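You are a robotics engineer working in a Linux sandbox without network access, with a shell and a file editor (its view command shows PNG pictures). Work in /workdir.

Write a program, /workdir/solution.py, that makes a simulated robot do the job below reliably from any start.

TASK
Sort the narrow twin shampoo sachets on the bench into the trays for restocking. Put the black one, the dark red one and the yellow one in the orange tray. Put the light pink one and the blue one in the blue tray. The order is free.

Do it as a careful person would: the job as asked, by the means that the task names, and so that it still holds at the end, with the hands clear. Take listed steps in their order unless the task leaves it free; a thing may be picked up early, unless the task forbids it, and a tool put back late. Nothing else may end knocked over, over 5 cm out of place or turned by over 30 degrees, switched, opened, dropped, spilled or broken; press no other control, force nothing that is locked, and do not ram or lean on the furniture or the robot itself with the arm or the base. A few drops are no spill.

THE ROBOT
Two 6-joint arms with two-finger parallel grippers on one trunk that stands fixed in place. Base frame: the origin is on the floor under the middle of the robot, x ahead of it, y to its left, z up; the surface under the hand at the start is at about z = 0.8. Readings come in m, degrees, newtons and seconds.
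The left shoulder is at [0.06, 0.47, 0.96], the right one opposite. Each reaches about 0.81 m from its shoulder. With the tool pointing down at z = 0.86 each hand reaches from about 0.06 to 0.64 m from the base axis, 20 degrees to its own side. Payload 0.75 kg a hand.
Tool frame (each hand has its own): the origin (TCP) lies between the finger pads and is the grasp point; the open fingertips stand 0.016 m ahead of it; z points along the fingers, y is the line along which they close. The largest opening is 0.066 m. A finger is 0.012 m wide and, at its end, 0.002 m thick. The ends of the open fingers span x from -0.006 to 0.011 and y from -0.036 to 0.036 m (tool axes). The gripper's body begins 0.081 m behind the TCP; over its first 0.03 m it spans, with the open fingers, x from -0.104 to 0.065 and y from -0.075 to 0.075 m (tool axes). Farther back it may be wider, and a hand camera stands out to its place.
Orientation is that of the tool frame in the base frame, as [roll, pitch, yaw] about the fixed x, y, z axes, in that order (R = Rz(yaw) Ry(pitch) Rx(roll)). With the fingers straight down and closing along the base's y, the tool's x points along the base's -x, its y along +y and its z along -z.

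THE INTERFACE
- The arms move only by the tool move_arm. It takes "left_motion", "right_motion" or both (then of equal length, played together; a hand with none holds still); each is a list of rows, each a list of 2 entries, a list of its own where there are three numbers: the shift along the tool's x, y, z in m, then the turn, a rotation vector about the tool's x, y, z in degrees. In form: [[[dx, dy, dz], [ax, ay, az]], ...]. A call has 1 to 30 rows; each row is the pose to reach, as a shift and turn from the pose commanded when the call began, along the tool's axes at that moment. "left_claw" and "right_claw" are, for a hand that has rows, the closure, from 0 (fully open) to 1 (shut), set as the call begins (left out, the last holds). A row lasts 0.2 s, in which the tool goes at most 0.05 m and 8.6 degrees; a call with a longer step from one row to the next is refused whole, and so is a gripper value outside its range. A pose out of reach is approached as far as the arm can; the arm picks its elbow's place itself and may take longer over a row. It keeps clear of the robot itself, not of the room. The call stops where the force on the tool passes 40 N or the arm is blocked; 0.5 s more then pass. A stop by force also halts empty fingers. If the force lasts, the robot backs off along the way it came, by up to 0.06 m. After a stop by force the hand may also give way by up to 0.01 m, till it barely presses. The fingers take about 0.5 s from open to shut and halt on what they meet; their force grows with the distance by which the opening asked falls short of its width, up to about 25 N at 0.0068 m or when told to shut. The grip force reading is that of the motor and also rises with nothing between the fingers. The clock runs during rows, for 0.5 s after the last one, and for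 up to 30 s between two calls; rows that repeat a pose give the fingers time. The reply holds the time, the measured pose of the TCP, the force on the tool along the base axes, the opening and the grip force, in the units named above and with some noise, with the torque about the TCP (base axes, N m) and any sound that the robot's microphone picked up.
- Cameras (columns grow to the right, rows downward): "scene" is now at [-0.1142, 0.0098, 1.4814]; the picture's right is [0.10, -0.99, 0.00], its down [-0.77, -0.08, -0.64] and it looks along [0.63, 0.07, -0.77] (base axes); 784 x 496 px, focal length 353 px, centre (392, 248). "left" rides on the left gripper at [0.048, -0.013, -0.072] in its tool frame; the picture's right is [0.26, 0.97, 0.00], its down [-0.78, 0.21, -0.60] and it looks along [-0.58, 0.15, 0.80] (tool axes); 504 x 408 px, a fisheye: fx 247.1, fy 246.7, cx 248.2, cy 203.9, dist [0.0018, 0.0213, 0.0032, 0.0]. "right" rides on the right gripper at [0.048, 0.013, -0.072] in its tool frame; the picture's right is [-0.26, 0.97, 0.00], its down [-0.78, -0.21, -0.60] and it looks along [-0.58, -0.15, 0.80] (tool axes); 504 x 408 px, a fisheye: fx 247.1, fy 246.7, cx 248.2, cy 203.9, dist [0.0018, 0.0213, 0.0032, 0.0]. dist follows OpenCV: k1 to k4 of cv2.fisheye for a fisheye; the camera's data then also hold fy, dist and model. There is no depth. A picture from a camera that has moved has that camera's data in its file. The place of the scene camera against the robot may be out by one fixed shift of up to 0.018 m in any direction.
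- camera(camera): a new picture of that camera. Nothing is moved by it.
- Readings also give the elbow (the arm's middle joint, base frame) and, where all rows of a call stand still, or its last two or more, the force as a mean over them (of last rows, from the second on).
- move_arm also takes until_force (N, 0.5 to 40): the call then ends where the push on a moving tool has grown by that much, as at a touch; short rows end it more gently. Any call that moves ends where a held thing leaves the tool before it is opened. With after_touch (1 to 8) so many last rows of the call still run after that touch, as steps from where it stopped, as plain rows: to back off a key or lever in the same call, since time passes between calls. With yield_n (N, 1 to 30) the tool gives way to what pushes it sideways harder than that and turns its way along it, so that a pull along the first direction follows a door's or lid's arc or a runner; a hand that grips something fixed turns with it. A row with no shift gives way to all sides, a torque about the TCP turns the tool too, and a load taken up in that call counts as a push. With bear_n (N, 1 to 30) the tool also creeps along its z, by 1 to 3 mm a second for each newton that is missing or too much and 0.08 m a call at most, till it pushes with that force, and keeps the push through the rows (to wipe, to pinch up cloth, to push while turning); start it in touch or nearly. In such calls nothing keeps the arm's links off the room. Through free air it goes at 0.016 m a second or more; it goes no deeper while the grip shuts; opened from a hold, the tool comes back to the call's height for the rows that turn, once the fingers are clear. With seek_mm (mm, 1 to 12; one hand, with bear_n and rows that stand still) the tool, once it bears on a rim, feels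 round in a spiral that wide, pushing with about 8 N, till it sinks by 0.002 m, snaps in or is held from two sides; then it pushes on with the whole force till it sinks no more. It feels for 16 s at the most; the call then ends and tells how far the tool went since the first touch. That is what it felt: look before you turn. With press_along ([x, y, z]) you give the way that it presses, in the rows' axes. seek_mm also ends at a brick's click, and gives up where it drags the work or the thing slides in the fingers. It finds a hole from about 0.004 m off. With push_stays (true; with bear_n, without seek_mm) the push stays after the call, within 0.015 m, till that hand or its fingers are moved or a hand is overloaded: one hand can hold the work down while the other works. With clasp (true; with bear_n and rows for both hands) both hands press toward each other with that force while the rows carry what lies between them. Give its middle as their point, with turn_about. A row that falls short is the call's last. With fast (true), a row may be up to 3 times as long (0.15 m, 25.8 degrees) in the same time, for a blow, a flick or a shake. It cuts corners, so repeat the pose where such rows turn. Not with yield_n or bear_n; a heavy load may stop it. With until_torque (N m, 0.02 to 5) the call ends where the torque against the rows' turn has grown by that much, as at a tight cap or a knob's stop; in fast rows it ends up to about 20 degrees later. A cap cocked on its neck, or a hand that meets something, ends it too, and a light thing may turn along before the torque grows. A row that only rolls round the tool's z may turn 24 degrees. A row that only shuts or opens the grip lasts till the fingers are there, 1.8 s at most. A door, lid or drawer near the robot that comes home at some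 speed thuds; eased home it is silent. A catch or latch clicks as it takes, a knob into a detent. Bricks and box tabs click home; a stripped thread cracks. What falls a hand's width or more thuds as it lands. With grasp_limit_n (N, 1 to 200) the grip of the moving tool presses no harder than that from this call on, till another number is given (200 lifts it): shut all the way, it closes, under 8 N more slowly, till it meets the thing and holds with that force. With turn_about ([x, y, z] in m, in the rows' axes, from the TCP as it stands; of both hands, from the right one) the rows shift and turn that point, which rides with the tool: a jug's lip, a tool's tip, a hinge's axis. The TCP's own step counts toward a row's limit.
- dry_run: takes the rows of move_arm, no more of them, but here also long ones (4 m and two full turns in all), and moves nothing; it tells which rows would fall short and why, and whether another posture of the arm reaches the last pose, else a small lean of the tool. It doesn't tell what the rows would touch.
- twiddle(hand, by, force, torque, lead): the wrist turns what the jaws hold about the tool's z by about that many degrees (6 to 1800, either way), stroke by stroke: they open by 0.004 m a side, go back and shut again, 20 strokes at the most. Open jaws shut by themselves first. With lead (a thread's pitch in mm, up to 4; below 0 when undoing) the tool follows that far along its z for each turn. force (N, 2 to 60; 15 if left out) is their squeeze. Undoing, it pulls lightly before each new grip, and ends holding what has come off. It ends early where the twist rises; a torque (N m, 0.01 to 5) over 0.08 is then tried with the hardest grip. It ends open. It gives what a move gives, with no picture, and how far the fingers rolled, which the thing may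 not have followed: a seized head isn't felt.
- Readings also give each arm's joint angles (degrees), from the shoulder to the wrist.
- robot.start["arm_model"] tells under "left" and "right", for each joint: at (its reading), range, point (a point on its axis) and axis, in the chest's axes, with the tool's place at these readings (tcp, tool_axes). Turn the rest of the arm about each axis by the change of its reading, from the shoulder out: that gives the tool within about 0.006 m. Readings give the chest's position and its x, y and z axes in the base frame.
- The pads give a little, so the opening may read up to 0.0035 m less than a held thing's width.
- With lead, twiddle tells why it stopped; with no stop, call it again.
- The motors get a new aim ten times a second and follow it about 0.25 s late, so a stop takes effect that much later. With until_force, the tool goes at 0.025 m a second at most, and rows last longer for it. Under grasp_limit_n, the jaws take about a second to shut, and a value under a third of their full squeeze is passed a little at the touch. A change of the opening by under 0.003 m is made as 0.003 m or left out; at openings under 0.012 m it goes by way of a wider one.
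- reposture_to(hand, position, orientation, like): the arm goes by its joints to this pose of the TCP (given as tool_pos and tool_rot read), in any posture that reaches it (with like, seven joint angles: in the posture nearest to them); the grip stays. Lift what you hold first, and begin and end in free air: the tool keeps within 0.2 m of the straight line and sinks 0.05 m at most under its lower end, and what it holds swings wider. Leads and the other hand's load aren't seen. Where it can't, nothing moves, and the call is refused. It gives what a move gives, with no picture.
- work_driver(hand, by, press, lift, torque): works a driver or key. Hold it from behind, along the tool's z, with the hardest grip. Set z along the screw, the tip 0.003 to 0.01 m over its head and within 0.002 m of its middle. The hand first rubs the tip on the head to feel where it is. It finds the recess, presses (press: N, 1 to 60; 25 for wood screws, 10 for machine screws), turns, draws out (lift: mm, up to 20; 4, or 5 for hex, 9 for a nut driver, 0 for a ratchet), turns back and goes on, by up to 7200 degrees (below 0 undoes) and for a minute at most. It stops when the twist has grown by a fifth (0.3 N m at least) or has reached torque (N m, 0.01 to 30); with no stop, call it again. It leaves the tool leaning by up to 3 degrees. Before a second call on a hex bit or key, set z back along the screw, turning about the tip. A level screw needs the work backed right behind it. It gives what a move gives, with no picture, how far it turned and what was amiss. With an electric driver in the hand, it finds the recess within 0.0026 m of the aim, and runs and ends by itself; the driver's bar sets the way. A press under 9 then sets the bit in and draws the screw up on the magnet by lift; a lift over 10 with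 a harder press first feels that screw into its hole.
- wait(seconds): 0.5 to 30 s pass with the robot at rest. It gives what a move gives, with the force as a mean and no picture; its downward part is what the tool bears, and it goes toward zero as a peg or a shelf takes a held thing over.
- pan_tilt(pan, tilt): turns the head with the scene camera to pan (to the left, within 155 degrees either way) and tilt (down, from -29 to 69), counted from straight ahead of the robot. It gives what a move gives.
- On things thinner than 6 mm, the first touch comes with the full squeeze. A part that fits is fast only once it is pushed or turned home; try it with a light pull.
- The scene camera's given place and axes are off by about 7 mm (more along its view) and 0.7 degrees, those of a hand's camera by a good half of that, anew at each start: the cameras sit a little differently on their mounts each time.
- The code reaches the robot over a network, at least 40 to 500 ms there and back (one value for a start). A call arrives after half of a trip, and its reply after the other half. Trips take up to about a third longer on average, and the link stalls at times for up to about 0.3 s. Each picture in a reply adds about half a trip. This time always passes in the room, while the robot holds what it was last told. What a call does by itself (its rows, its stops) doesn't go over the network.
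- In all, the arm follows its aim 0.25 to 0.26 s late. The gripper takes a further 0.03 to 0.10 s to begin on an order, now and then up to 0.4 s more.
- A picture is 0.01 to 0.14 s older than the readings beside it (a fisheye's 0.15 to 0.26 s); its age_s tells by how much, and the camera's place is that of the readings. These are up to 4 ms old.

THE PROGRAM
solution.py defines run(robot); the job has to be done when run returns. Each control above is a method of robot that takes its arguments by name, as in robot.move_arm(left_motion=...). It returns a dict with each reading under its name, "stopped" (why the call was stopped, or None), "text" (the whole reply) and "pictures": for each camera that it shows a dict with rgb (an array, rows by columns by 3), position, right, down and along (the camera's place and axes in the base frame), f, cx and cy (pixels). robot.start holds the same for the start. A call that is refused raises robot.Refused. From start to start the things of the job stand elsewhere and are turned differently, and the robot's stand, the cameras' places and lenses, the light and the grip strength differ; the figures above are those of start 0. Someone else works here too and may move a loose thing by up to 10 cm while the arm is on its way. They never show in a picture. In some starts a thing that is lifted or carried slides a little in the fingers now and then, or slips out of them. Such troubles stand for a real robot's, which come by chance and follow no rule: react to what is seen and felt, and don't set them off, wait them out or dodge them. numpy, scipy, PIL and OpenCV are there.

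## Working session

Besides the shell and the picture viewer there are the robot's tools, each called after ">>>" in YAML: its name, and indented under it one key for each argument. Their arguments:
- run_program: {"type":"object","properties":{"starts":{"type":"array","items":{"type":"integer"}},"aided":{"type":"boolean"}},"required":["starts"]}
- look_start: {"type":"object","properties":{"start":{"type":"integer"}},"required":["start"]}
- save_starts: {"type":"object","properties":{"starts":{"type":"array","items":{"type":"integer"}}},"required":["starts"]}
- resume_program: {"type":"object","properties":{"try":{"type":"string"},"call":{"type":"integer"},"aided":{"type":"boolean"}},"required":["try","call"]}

Start 0 reads:
time_s: 0.0
left_tool_pos: [0.2979, 0.2948, 1.1643]
left_tool_rot: [179.7, -0.4, 179.9]
left_wrist_force: [0.0, 1.0, -0.6]
left_ft_torque: [0.0, 0.03, 0.01]
left_opening: 0.0659
left_finger_force: 0.1
left_joint angles: [36.4, -8.6, 0.0, 79.5, 0.0, 109.8, 36.3]
left_elbow: [0.0711, 0.4622, 1.2658]
right_tool_pos: [0.2896, -0.0123, 1.0439]
right_tool_rot: [-179.2, -0.4, -179.9]
right_wrist_force: [-0.9, -1.1, -0.8]
right_ft_torque: [0.0, 0.0, 0.01]
right_opening: 0.0659
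right_finger_force: 0.0
right_joint angles: [63.4, 36.1, 0.0, 39.1, 0.0, 105.6, 63.2]
right_elbow: [0.1609, -0.269, 1.1669]
chest position: [0.0001, 0.0001, 0.96]
chest axes: [[1.0, -0.0002, 0.0], [0.0002, 1.0, 0.0], [0.0, 0.0, 1.0]]
head pan, tilt: [6.0, 50.4]
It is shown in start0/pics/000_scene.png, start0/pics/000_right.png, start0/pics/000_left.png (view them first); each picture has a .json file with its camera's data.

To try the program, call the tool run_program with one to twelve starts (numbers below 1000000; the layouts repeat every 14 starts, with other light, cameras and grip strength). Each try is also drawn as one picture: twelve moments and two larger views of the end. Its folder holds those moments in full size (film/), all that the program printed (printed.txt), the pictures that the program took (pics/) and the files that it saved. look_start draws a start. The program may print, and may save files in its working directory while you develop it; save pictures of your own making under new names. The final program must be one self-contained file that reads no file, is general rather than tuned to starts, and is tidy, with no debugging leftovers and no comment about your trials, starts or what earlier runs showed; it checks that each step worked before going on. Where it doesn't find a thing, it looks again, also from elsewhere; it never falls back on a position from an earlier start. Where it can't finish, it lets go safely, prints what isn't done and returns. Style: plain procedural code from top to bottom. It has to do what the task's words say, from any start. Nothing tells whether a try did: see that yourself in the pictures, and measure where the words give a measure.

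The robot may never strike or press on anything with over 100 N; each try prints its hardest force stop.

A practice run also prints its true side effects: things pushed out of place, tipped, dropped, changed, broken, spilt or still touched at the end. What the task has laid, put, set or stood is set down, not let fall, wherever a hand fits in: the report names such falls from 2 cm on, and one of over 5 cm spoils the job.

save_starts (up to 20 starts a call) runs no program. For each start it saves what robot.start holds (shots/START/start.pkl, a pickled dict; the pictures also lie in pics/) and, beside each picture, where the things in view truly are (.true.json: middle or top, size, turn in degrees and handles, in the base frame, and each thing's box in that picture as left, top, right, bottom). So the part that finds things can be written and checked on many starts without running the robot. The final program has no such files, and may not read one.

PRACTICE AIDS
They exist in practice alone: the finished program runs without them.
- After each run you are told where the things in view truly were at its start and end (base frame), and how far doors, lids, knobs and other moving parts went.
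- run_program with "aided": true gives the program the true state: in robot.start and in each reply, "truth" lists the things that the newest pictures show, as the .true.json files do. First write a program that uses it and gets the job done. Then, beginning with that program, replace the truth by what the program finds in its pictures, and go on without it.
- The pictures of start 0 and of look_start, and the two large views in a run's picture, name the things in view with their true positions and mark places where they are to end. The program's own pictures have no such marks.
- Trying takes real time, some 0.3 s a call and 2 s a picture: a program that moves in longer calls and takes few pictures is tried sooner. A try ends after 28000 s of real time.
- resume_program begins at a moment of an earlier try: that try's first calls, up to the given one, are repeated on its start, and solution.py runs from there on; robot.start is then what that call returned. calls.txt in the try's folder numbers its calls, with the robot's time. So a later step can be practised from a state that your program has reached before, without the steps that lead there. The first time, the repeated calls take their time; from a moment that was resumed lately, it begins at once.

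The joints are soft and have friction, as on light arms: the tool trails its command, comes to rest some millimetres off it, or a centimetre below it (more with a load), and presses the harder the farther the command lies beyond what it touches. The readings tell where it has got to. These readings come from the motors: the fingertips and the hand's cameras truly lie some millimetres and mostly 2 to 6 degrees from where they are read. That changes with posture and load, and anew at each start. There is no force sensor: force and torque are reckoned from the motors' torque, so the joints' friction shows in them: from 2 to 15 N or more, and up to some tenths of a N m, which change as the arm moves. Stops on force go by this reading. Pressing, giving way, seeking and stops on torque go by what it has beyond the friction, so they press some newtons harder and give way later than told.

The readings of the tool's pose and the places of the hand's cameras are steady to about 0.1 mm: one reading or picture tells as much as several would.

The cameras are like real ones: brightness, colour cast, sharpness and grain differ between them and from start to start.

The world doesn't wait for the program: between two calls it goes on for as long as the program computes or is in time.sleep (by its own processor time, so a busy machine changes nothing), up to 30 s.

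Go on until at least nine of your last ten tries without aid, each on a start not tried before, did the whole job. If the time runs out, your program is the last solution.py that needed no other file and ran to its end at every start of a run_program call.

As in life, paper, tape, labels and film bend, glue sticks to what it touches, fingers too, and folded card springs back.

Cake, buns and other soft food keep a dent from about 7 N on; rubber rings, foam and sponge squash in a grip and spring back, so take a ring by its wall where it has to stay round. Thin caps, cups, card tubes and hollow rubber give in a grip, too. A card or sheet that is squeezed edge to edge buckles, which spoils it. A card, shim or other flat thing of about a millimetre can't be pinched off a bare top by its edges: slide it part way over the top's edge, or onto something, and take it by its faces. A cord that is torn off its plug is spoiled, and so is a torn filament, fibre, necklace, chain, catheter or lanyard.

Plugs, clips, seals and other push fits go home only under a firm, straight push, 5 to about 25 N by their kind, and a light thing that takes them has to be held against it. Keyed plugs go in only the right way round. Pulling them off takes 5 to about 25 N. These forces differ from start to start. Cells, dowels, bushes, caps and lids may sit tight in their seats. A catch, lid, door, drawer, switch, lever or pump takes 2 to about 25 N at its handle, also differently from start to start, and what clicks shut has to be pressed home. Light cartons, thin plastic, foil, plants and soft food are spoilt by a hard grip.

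```bash
cd /workdir; ls -laR . | head -50; cat start0/pics/*.json; nproc; free -g; python3 -c "import cv2, numpy, scipy, sys; print(cv2.__version__, numpy.__version__, scipy.__version__, sys.version)"
```

```text
.:
total 16
drwxr-xr-x  4 agent agent 4096 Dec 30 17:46 .
drwxr-xr-x 22 root  root  4096 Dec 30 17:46 ..
drwxr-xr-x  2 agent agent 4096 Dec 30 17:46 pics
drwxr-xr-x  3 agent agent 4096 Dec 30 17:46 start0

./pics:
total 8
drwxr-xr-x 2 agent agent 4096 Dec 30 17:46 .
drwxr-xr-x 4 agent agent 4096 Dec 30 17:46 ..

./start0:
total 12
drwxr-xr-x 3 agent agent 4096 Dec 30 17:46 .
drwxr-xr-x 4 agent agent 4096 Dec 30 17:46 ..
drwxr-xr-x 2 agent agent 4096 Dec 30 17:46 pics

./start0/pics:
total 1168
drwxr-xr-x 2 agent agent   4096 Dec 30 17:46 .
drwxr-xr-x 3 agent agent   4096 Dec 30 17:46 ..
-rw-r--r-- 1 agent agent    269 Jan  1  1970 000_left.json
-rw-r--r-- 1 agent agent 295041 Jan  1  1970 000_left.png
-rw-r--r-- 1 agent agent    270 Jan  1  1970 000_right.json
-rw-r--r-- 1 agent agent 297526 Jan  1  1970 000_right.png
-rw-r--r-- 1 agent agent    196 Jan  1  1970 000_scene.json
-rw-r--r-- 1 agent agent 574655 Jan  1  1970 000_scene.png
{"position": [0.2494, 0.2809, 1.2371], "right": [-0.2556, 0.9668, 0.0077], "down": [0.7803, 0.2016, 0.592], "along": [0.5708, 0.1573, -0.8059], "f": 247.1, "cx": 248.2, "cy": 203.9, "fy": 246.7, "dist": [0.0018, 0.0213, 0.0032, 0.0], "model": "fisheye", "age_s": 0.207}{"position": [0.2422, 0.0013, 1.1162], "right": [0.2542, 0.9671, -0.015], "down": [0.7803, -0.1959, 0.594], "along": [0.5714, -0.1626, -0.8044], "f": 247.1, "cx": 248.2, "cy": 203.9, "fy": 246.7, "dist": [0.0018, 0.0213, 0.0032, 0.0], "model": "fisheye", "age_s": 0.218}{"position": [-0.1142, 0.0098, 1.4814], "right": [0.105, -0.9945, 0.0], "down": [-0.766, -0.0809, -0.6378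], "along": [0.6342, 0.067, -0.7702], "f": 353.3, "cx": 392.0, "cy": 248.0, "age_s": 0.047}2
               total        used        free      shared  buff/cache   available
Mem:               3           0           3           0           0           3
Swap:              0           0           0
4.12.0 2.3.5 1.16.1 3.13.15 (main, Aug  5 2026, 12:25:43) [GCC 15.3.0]
```

View /workdir/start0/pics/000_scene.png

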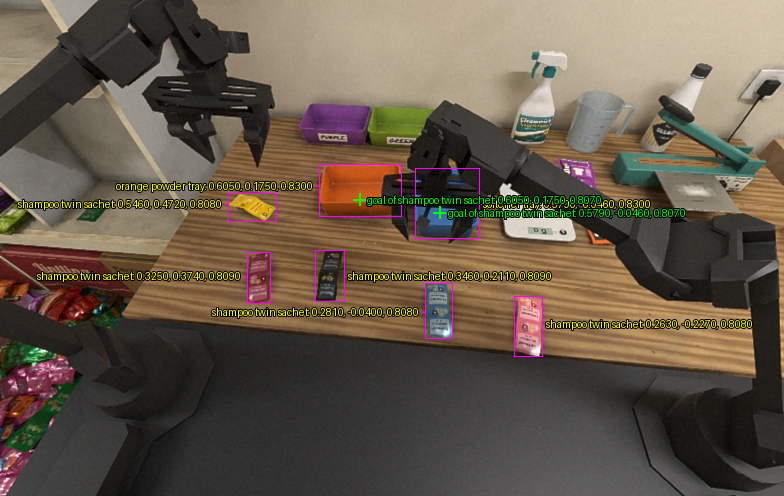

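View /workdir/start0/pics/000_right.png

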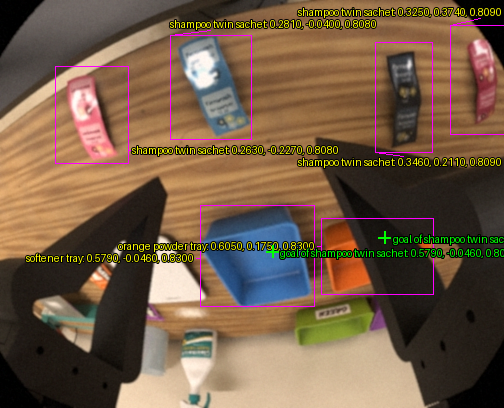

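View /workdir/start0/pics/000_left.png

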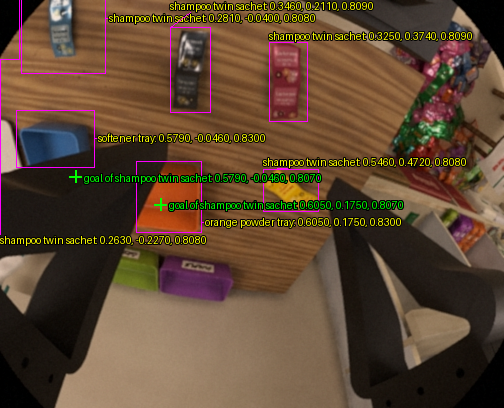

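>>> save_starts:
  starts: [0,1,2,3,4,5,6,7,8,9,10,11,12,13,14,15,16,17,18,19]

```text
shots/0: start.pkl, pics/000_scene.true.json, pics/000_right.true.json, pics/000_left.true.json
shots/1: start.pkl, pics/000_scene.true.json, pics/000_right.true.json, pics/000_left.true.json
shots/2: start.pkl, pics/000_scene.true.json, pics/000_right.true.json, pics/000_left.true.json
shots/3: start.pkl, pics/000_scene.true.json, pics/000_right.true.json, pics/000_left.true.json
shots/4: start.pkl, pics/000_scene.true.json, pics/000_right.true.json, pics/000_left.true.json
shots/5: start.pkl, pics/000_scene.true.json, pics/000_right.true.json, pics/000_left.true.json
shots/6: start.pkl, pics/000_scene.true.json, pics/000_right.true.json, pics/000_left.true.json
shots/7: start.pkl, pics/000_scene.true.json, pics/000_right.true.json, pics/000_left.true.json
shots/8: start.pkl, pics/000_scene.true.json, pics/000_right.true.json, pics/000_left.true.json
shots/9: start.pkl, pics/000_scene.true.json, pics/000_right.true.json, pics/000_left.true.json
shots/10: start.pkl, pics/000_scene.true.json, pics/000_right.true.json, pics/000_left.true.json
shots/11: start.pkl, pics/000_scene.true.json, pics/000_right.true.json, pics/000_left.true.json
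shots/12: start.pkl, pics/000_scene.true.json, pics/000_right.true.json, pics/000_left.true.json
shots/13: start.pkl, pics/000_scene.true.json, pics/000_right.true.json, pics/000_left.true.json
shots/14: start.pkl, pics/000_scene.true.json, pics/000_right.true.json, pics/000_left.true.json
shots/15: start.pkl, pics/000_scene.true.json, pics/000_right.true.json, pics/000_left.true.json
shots/16: start.pkl, pics/000_scene.true.json, pics/000_right.true.json, pics/000_left.true.json
shots/17: start.pkl, pics/000_scene.true.json, pics/000_right.true.json, pics/000_left.true.json
shots/18: start.pkl, pics/000_scene.true.json, pics/000_right.true.json, pics/000_left.true.json
shots/19: start.pkl, pics/000_scene.true.json, pics/000_right.true.json, pics/000_left.true.json
```

```bash
cd /workdir; ls shots/0 shots/0/pics; cat shots/0/pics/000_scene.true.json; python3 -c "
import pickle
s=pickle.load(open('shots/0/start.pkl','rb'))
for k,v in s.items():
    if k=='pictures':
        for c,p in v.items(): print(c,{a:(b if a!='rgb' else b.shape) for a,b in p.items()})
    else: print(k,':',v)
"
```

```text
shots/0:
pics
start.pkl

shots/0/pics:
000_left.json
000_left.png
000_left.true.json
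000_right.json
000_right.png
000_right.true.json
000_scene.json
000_scene.png
000_scene.true.json
{"time_s": 0.0, "things": [{"name": "shampoo twin sachet", "centre": [0.281, -0.04, 0.808], "size": [0.048, 0.13, 0.017], "yaw": 95.0, "tilt": 0, "foot_top_z": [0.8, 0.817], "box": [425, 283, 452, 338]}, {"name": "softener tray", "centre": [0.579, -0.046, 0.83], "size": [0.205, 0.145, 0.06], "yaw": 3.0, "tilt": 0, "foot_top_z": [0.8, 0.86], "box": [415, 168, 479, 238]}, {"name": "shampoo twin sachet", "centre": [0.325, 0.374, 0.809], "size": [0.048, 0.14, 0.018], "yaw": 107.0, "tilt": 0, "foot_top_z": [0.8, 0.818], "box": [247, 252, 270, 303]}, {"name": "orange powder tray", "centre": [0.605, 0.175, 0.83], "size": [0.205, 0.145, 0.06], "yaw": 97.0, "tilt": 0, "foot_top_z": [0.8, 0.86], "box": [319, 164, 401, 216]}, {"name": "shampoo twin sachet", "centre": [0.263, -0.227, 0.808], "size": [0.048, 0.13, 0.017], "yaw": 80.0, "tilt": 0, "foot_top_z": [0.8, 0.817], "box": [514, 296, 542, 356]}, {"name": "shampoo twin sachet", "centre": [0.346, 0.211, 0.809], "size": [0.043, 0.14, 0.018], "yaw": 93.0, "tilt": 0, "foot_top_z": [0.8, 0.818], "box": [315, 250, 344, 301]}, {"name": "shampoo twin sachet", "centre": [0.546, 0.472, 0.808], "size": [0.048, 0.13, 0.017], "yaw": -23.0, "tilt": 0, "foot_top_z": [0.8, 0.817], "box": [228, 193, 276, 221]}]}stopped : None
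text : time_s: 0.0
left_tool_pos: [0.2979, 0.2948, 1.1643]
left_tool_rot: [179.7, -0.4, 179.9]
left_wrist_force: [0.0, 1.0, -0.6]
left_ft_torque: [0.0, 0.03, 0.01]
left_opening: 0.0659
left_finger_force: 0.1
left_joint angles: [36.4, -8.6, 0.0, 79.5, 0.0, 109.8, 36.3]
left_elbow: [0.0711, 0.4622, 1.2658]
right_tool_pos: [0.2896, -0.0123, 1.0439]
right_tool_rot: [-179.2, -0.4, -179.9]
right_wrist_force: [-0.9, -1.1, -0.8]
right_ft_torque: [0.0, 0.0, 0.01]
right_opening: 0.0659
right_finger_force: 0.0
right_joint angles: [63.4, 36.1, 0.0, 39.1, 0.0, 105.6, 63.2]
right_elbow: [0.1609, -0.269, 1.1669]
chest position: [0.0001, 0.0001, 0.96]
chest axes: [[1.0, -0.0002, 0.0], [0.0002, 1.0, 0.0], [0.0, 0.0, 1.0]]
head pan, tilt: [6.0, 50.4]
time_s : 0.0
left_tool_pos : [0.2979, 0.2948, 1.1643]
left_tool_rot : [179.7, -0.4, 179.9]
left_wrist_force : [0.0, 1.0, -0.6]
left_ft_torque : [0.0, 0.03, 0.01]
left_opening : 0.0659
left_finger_force : 0.1
left_joint angles : [36.4, -8.6, 0.0, 79.5, 0.0, 109.8, 36.3]
left_elbow : [0.0711, 0.4622, 1.2658]
right_tool_pos : [0.2896, -0.0123, 1.0439]
right_tool_rot : [-179.2, -0.4, -179.9]
right_wrist_force : [-0.9, -1.1, -0.8]
right_ft_torque : [0.0, 0.0, 0.01]
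right_opening : 0.0659
right_finger_force : 0.0
right_joint angles : [63.4, 36.1, 0.0, 39.1, 0.0, 105.6, 63.2]
right_elbow : [0.1609, -0.269, 1.1669]
chest position : [0.0001, 0.0001, 0.96]
chest axes : [[1.0, -0.0002, 0.0], [0.0002, 1.0, 0.0], [0.0, 0.0, 1.0]]
head pan, tilt : [6.0, 50.4]
scene {'position': array([-0.1142,  0.0098,  1.4814]), 'right': array([ 0.105 , -0.9945,  0.    ]), 'down': array([-0.766 , -0.0809, -0.6378]), 'along': array([ 0.6342,  0.067 , -0.7702]), 'f': 353.3, 'cx': 392.0, 'cy': 248.0, 'age_s': 0.047, 'rgb': (496, 784, 3)}
right {'position': array([0.2422, 0.0013, 1.1162]), 'right': array([ 0.2542,  0.9671, -0.015 ]), 'down': array([ 0.7803, -0.1959,  0.594 ]), 'along': array([ 0.5714, -0.1626, -0.8044]), 'f': 247.1, 'cx': 248.2, 'cy': 203.9, 'fy': 246.7, 'dist': array([0.0018, 0.0213, 0.0032, 0.    ]), 'model': 'fisheye', 'age_s': 0.218, 'rgb': (408, 504, 3)}
left {'position': array([0.2494, 0.2809, 1.2371]), 'right': array([-0.2556,  0.9668,  0.0077]), 'down': array([0.7803, 0.2016, 0.592 ]), 'along': array([ 0.5708,  0.1573, -0.8059]), 'f': 247.1, 'cx': 248.2, 'cy': 203.9, 'fy': 246.7, 'dist': array([0.0018, 0.0213, 0.0032, 0.    ]), 'model': 'fisheye', 'age_s': 0.207, 'rgb': (408, 504, 3)}
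arm_model : {'left': {'at': [36.39, -8.64, 0.0, 79.45, -0.01, 109.75, 36.29], 'range': [[-175.0, 175.0], [-104.0, 70.0], [0.0, 0.0], [2.0, 178.0], [-175.0, 175.0], [-105.0, 126.0], [-175.0, 175.0]], 'point': [[0.06, 0.47, -0.048], [0.06, 0.47, 0.0], [0.06, 0.47, 0.0], [0.0711, 0.4618, 0.3055], [0.2232, 0.3497, 0.3713], [0.2992, 0.2937, 0.4041], [0.2984, 0.2943, 0.2994]], 'axis': [[0.0, 0.0, -1.0], [0.5933, 0.805, 0.0], [0.0, 0.0, 0.0], [0.5933, 0.805, 0.0], [-0.7602, 0.5604, -0.3286], [0.5933, 0.805, 0.0001], [0.0079, -0.0059, 1.0]], 'slides': [False, False, False, False, False, False, False], 'tcp': [0.2977, 0.2949, 0.2044], 'tool_axes': [[-1.0, 0.0009, 0.0071], [0.001, 1.0, 0.0059], [-0.0071, 0.0059, -1.0]]}, 'right': {'at': [63.35, 36.12, 0.0, 39.14, 0.05, 105.61, 63.24], 'range': [[-175.0, 175.0], [-104.0, 70.0], [0.0, 0.0], [2.0, 178.0], [-175.0, 175.0], [-105.0, 126.0], [-175.0, 175.0]], 'point': [[0.06, -0.47, -0.0481], [0.06, -0.47, 0.0], [0.06, -0.47, 0.0], [0.1609, -0.269, 0.2072], [0.2476, -0.0961, 0.2581], [0.291, -0.0096, 0.2836], [0.2902, -0.011, 0.1789]], 'axis': [[0.0, 0.0, 1.0], [-0.8938, 0.4485, 0.0], [0.0, 0.0, 0.0], [-0.8938, 0.4485, 0.0], [0.4337, 0.8644, 0.2545], [-0.8939, 0.4483, 0.0008], [-0.0075, -0.0132, -0.9999]], 'slides': [False, False, False, False, False, False, False], 'tcp': [0.2896, -0.0123, 0.0839], 'tool_axes': [[-1.0, -0.0013, 0.0067], [-0.0014, 0.9999, -0.0132], [-0.0067, -0.0132, -0.9999]]}}
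```

```bash
cd /workdir; mkdir -p my; python3 -c "
from PIL import Image, ImageDraw
for j in range(4):
    im=Image.new('RGB',(784*2,496*2))
    for i in range(4):
        s=j*4+i
        a=Image.open(f'shots/{s}/pics/000_scene.png').convert('RGB'); ImageDraw.Draw(a).text((5,5),str(s),fill=(255,255,0))
        im.paste(a,((i%2)*784,(i//2)*496))
    im.save(f'my/m{j}.png')
"
```

```text
(no output)
```

View /workdir/my/m0.png

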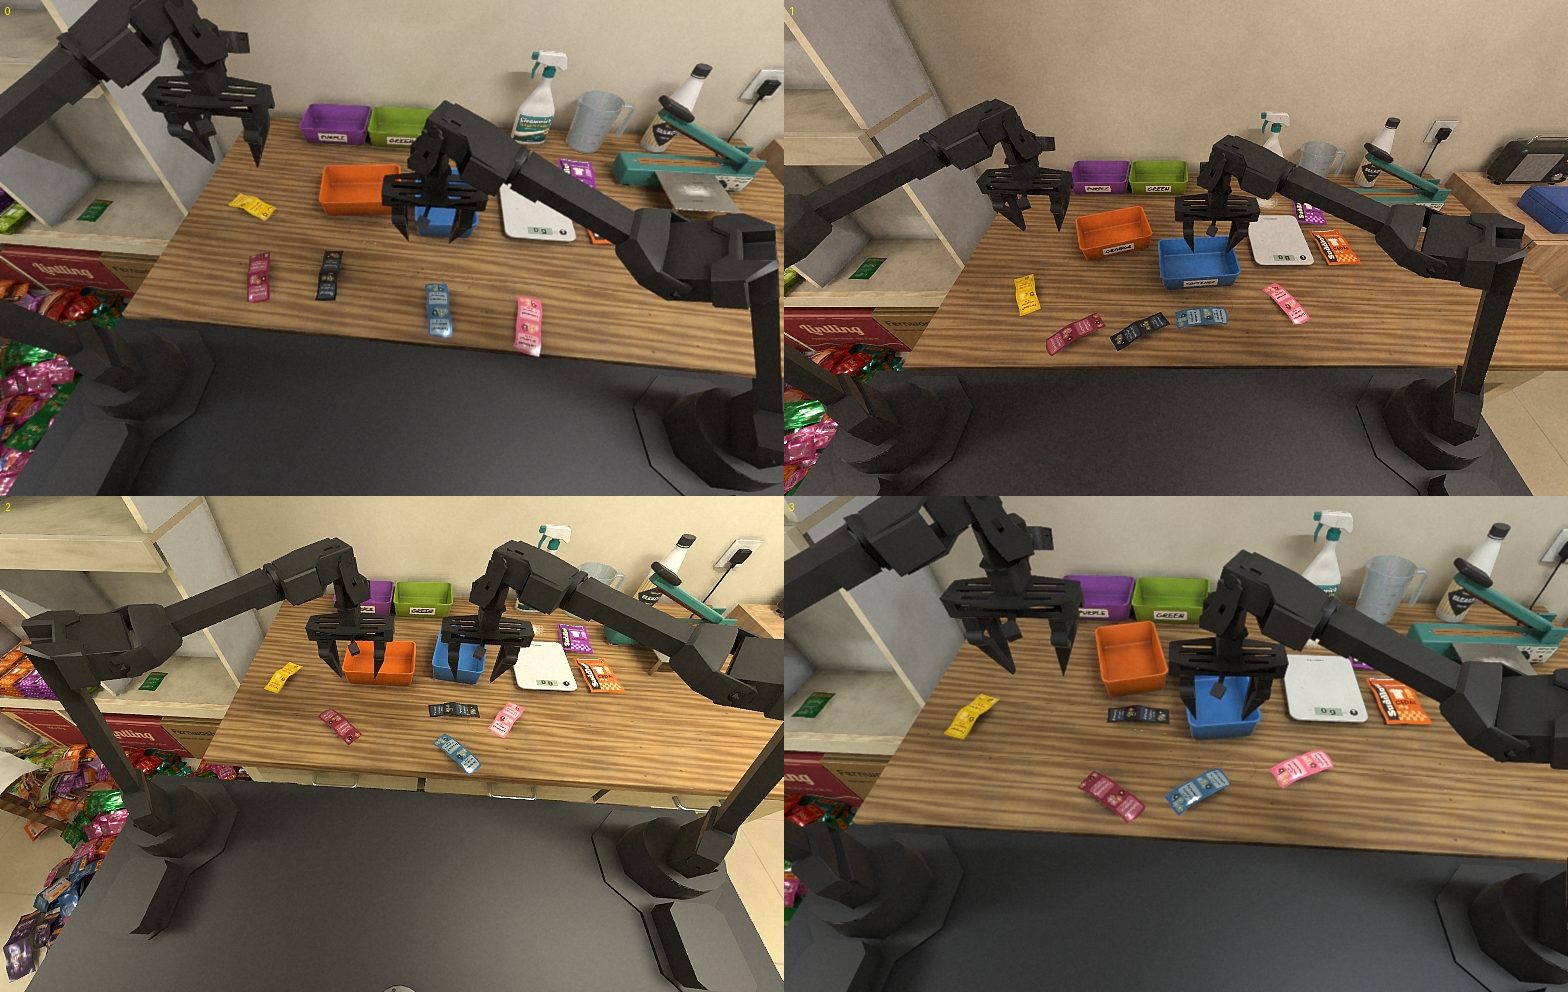

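View /workdir/my/m1.png

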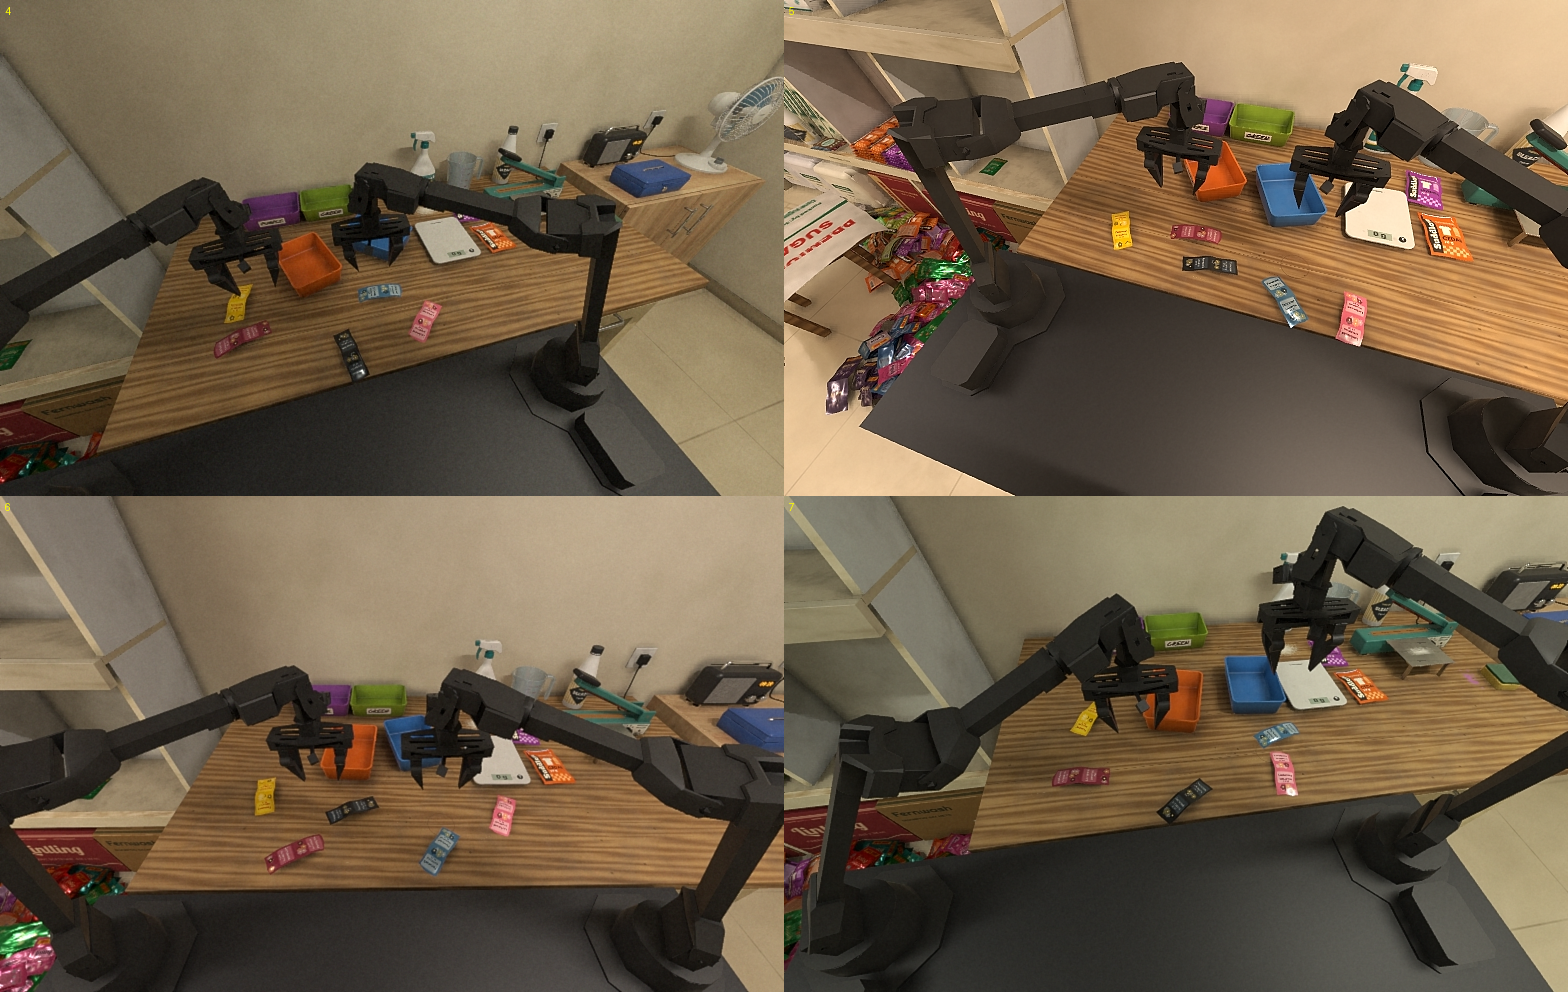

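View /workdir/my/m2.png

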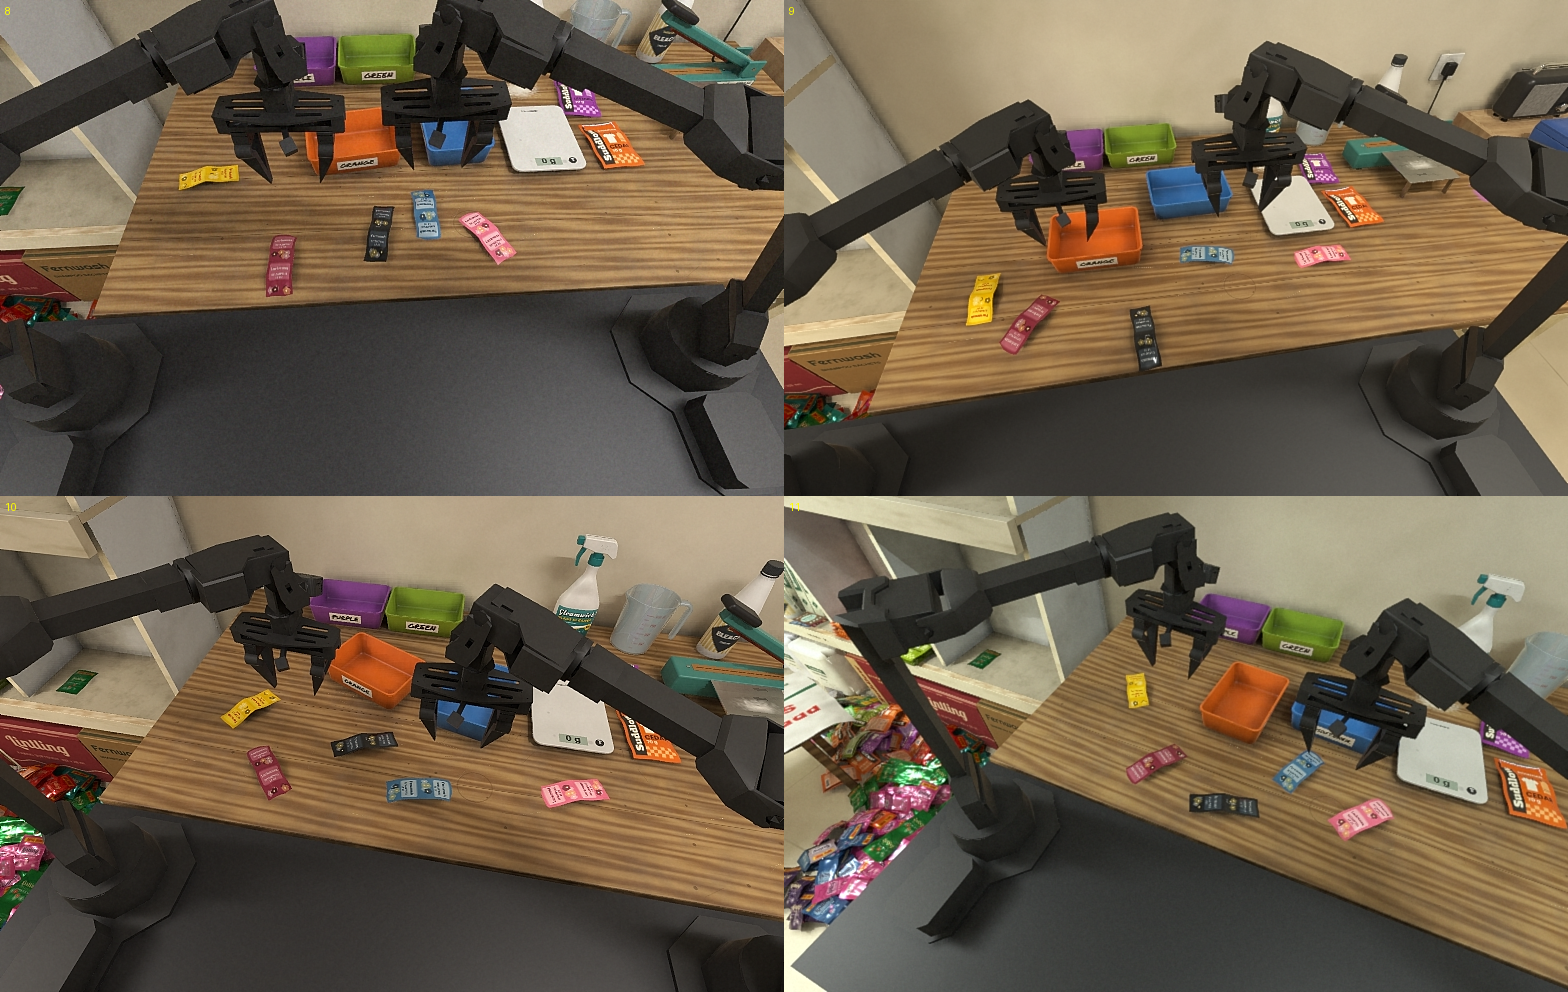

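View /workdir/my/m3.png

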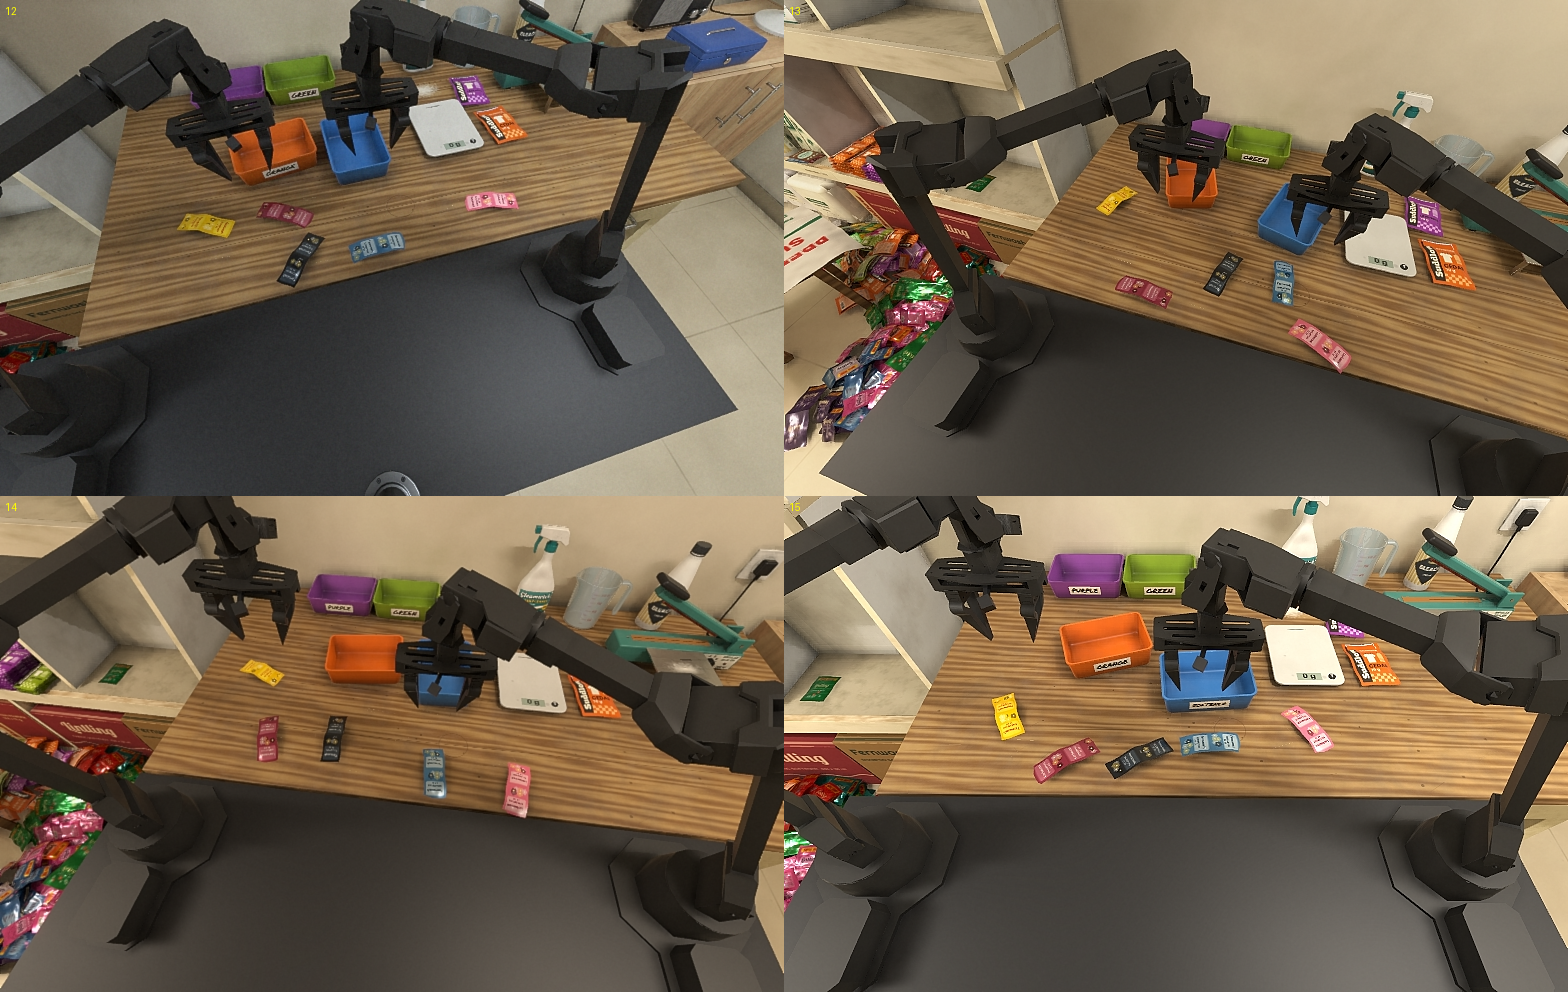

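```bash
cd /workdir; python3 -c "
import json,pickle
for s in range(20):
    st=pickle.load(open(f'shots/{s}/start.pkl','rb'))
    th={}
    for c in ['scene','left','right']:
        for t in json.load(open(f'shots/{s}/pics/000_{c}.true.json'))['things']:
            th[(t['name'],tuple(t['centre']))]=t
    p=st['pictures']['scene']
    print(s, 'cam',p['position'],p['f'],st['head pan, tilt'],st['left_tool_pos'],st['right_tool_pos'], st['chest position'])
    if s<15:
      for k,t in sorted(th.items(),key=lambda kv:(kv[0][0],-kv[0][1][1])):
        print('    ',t['name'][:14],t['centre'],t['size'],t['yaw'],t['tilt'],t['foot_top_z'])
"
```

```text
0 cam [-0.1142  0.0098  1.4814] 353.3 [6.0, 50.4] [0.2979, 0.2948, 1.1643] [0.2896, -0.0123, 1.0439] [0.0001, 0.0001, 0.96]
     orange powder  [0.605, 0.175, 0.83] [0.205, 0.145, 0.06] 97.0 0 [0.8, 0.86]
     shampoo twin s [0.546, 0.472, 0.808] [0.048, 0.13, 0.017] -23.0 0 [0.8, 0.817]
     shampoo twin s [0.325, 0.374, 0.809] [0.048, 0.14, 0.018] 107.0 0 [0.8, 0.818]
     shampoo twin s [0.346, 0.211, 0.809] [0.043, 0.14, 0.018] 93.0 0 [0.8, 0.818]
     shampoo twin s [0.281, -0.04, 0.808] [0.048, 0.13, 0.017] 95.0 0 [0.8, 0.817]
     shampoo twin s [0.263, -0.227, 0.808] [0.048, 0.13, 0.017] 80.0 0 [0.8, 0.817]
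     softener tray [0.579, -0.046, 0.83] [0.205, 0.145, 0.06] 3.0 0 [0.8, 0.86]
1 cam [-1.0650e-01 -6.0000e-04  1.4915e+00] 317.4 [-0.3, 44.4] [0.3461, 0.2354, 1.0946] [0.3406, -0.0963, 1.0455] [0.0001, 0.0, 0.9602]
     kitchen scale [0.6, -0.335, 0.809] [0.17, 0.22, 0.018] -90.0 0 [0.8, 0.818]Traceback (most recent call last):
  File "<string>", line 13, in <module>
    print('    ',t['name'][:14],t['centre'],t['size'],t['yaw'],t['tilt'],t['foot_top_z'])
                                            ~^^^^^^^^
KeyError: 'size'
```

```bash
cd /workdir; python3 -c "
from PIL import Image, ImageDraw
im=Image.new('RGB',(504*3,408*3))
for i,s in enumerate([1,2,3,4,5,6,7,8,9]):
    a=Image.open(f'shots/{s}/pics/000_'+('left' if i%2 else 'right')+'.png').convert('RGB'); ImageDraw.Draw(a).text((5,5),str(s),fill=(255,255,0))
    im.paste(a,((i%3)*504,(i//3)*408))
im.save(f'my/h0.png')
"
```

```text
(no output)
```

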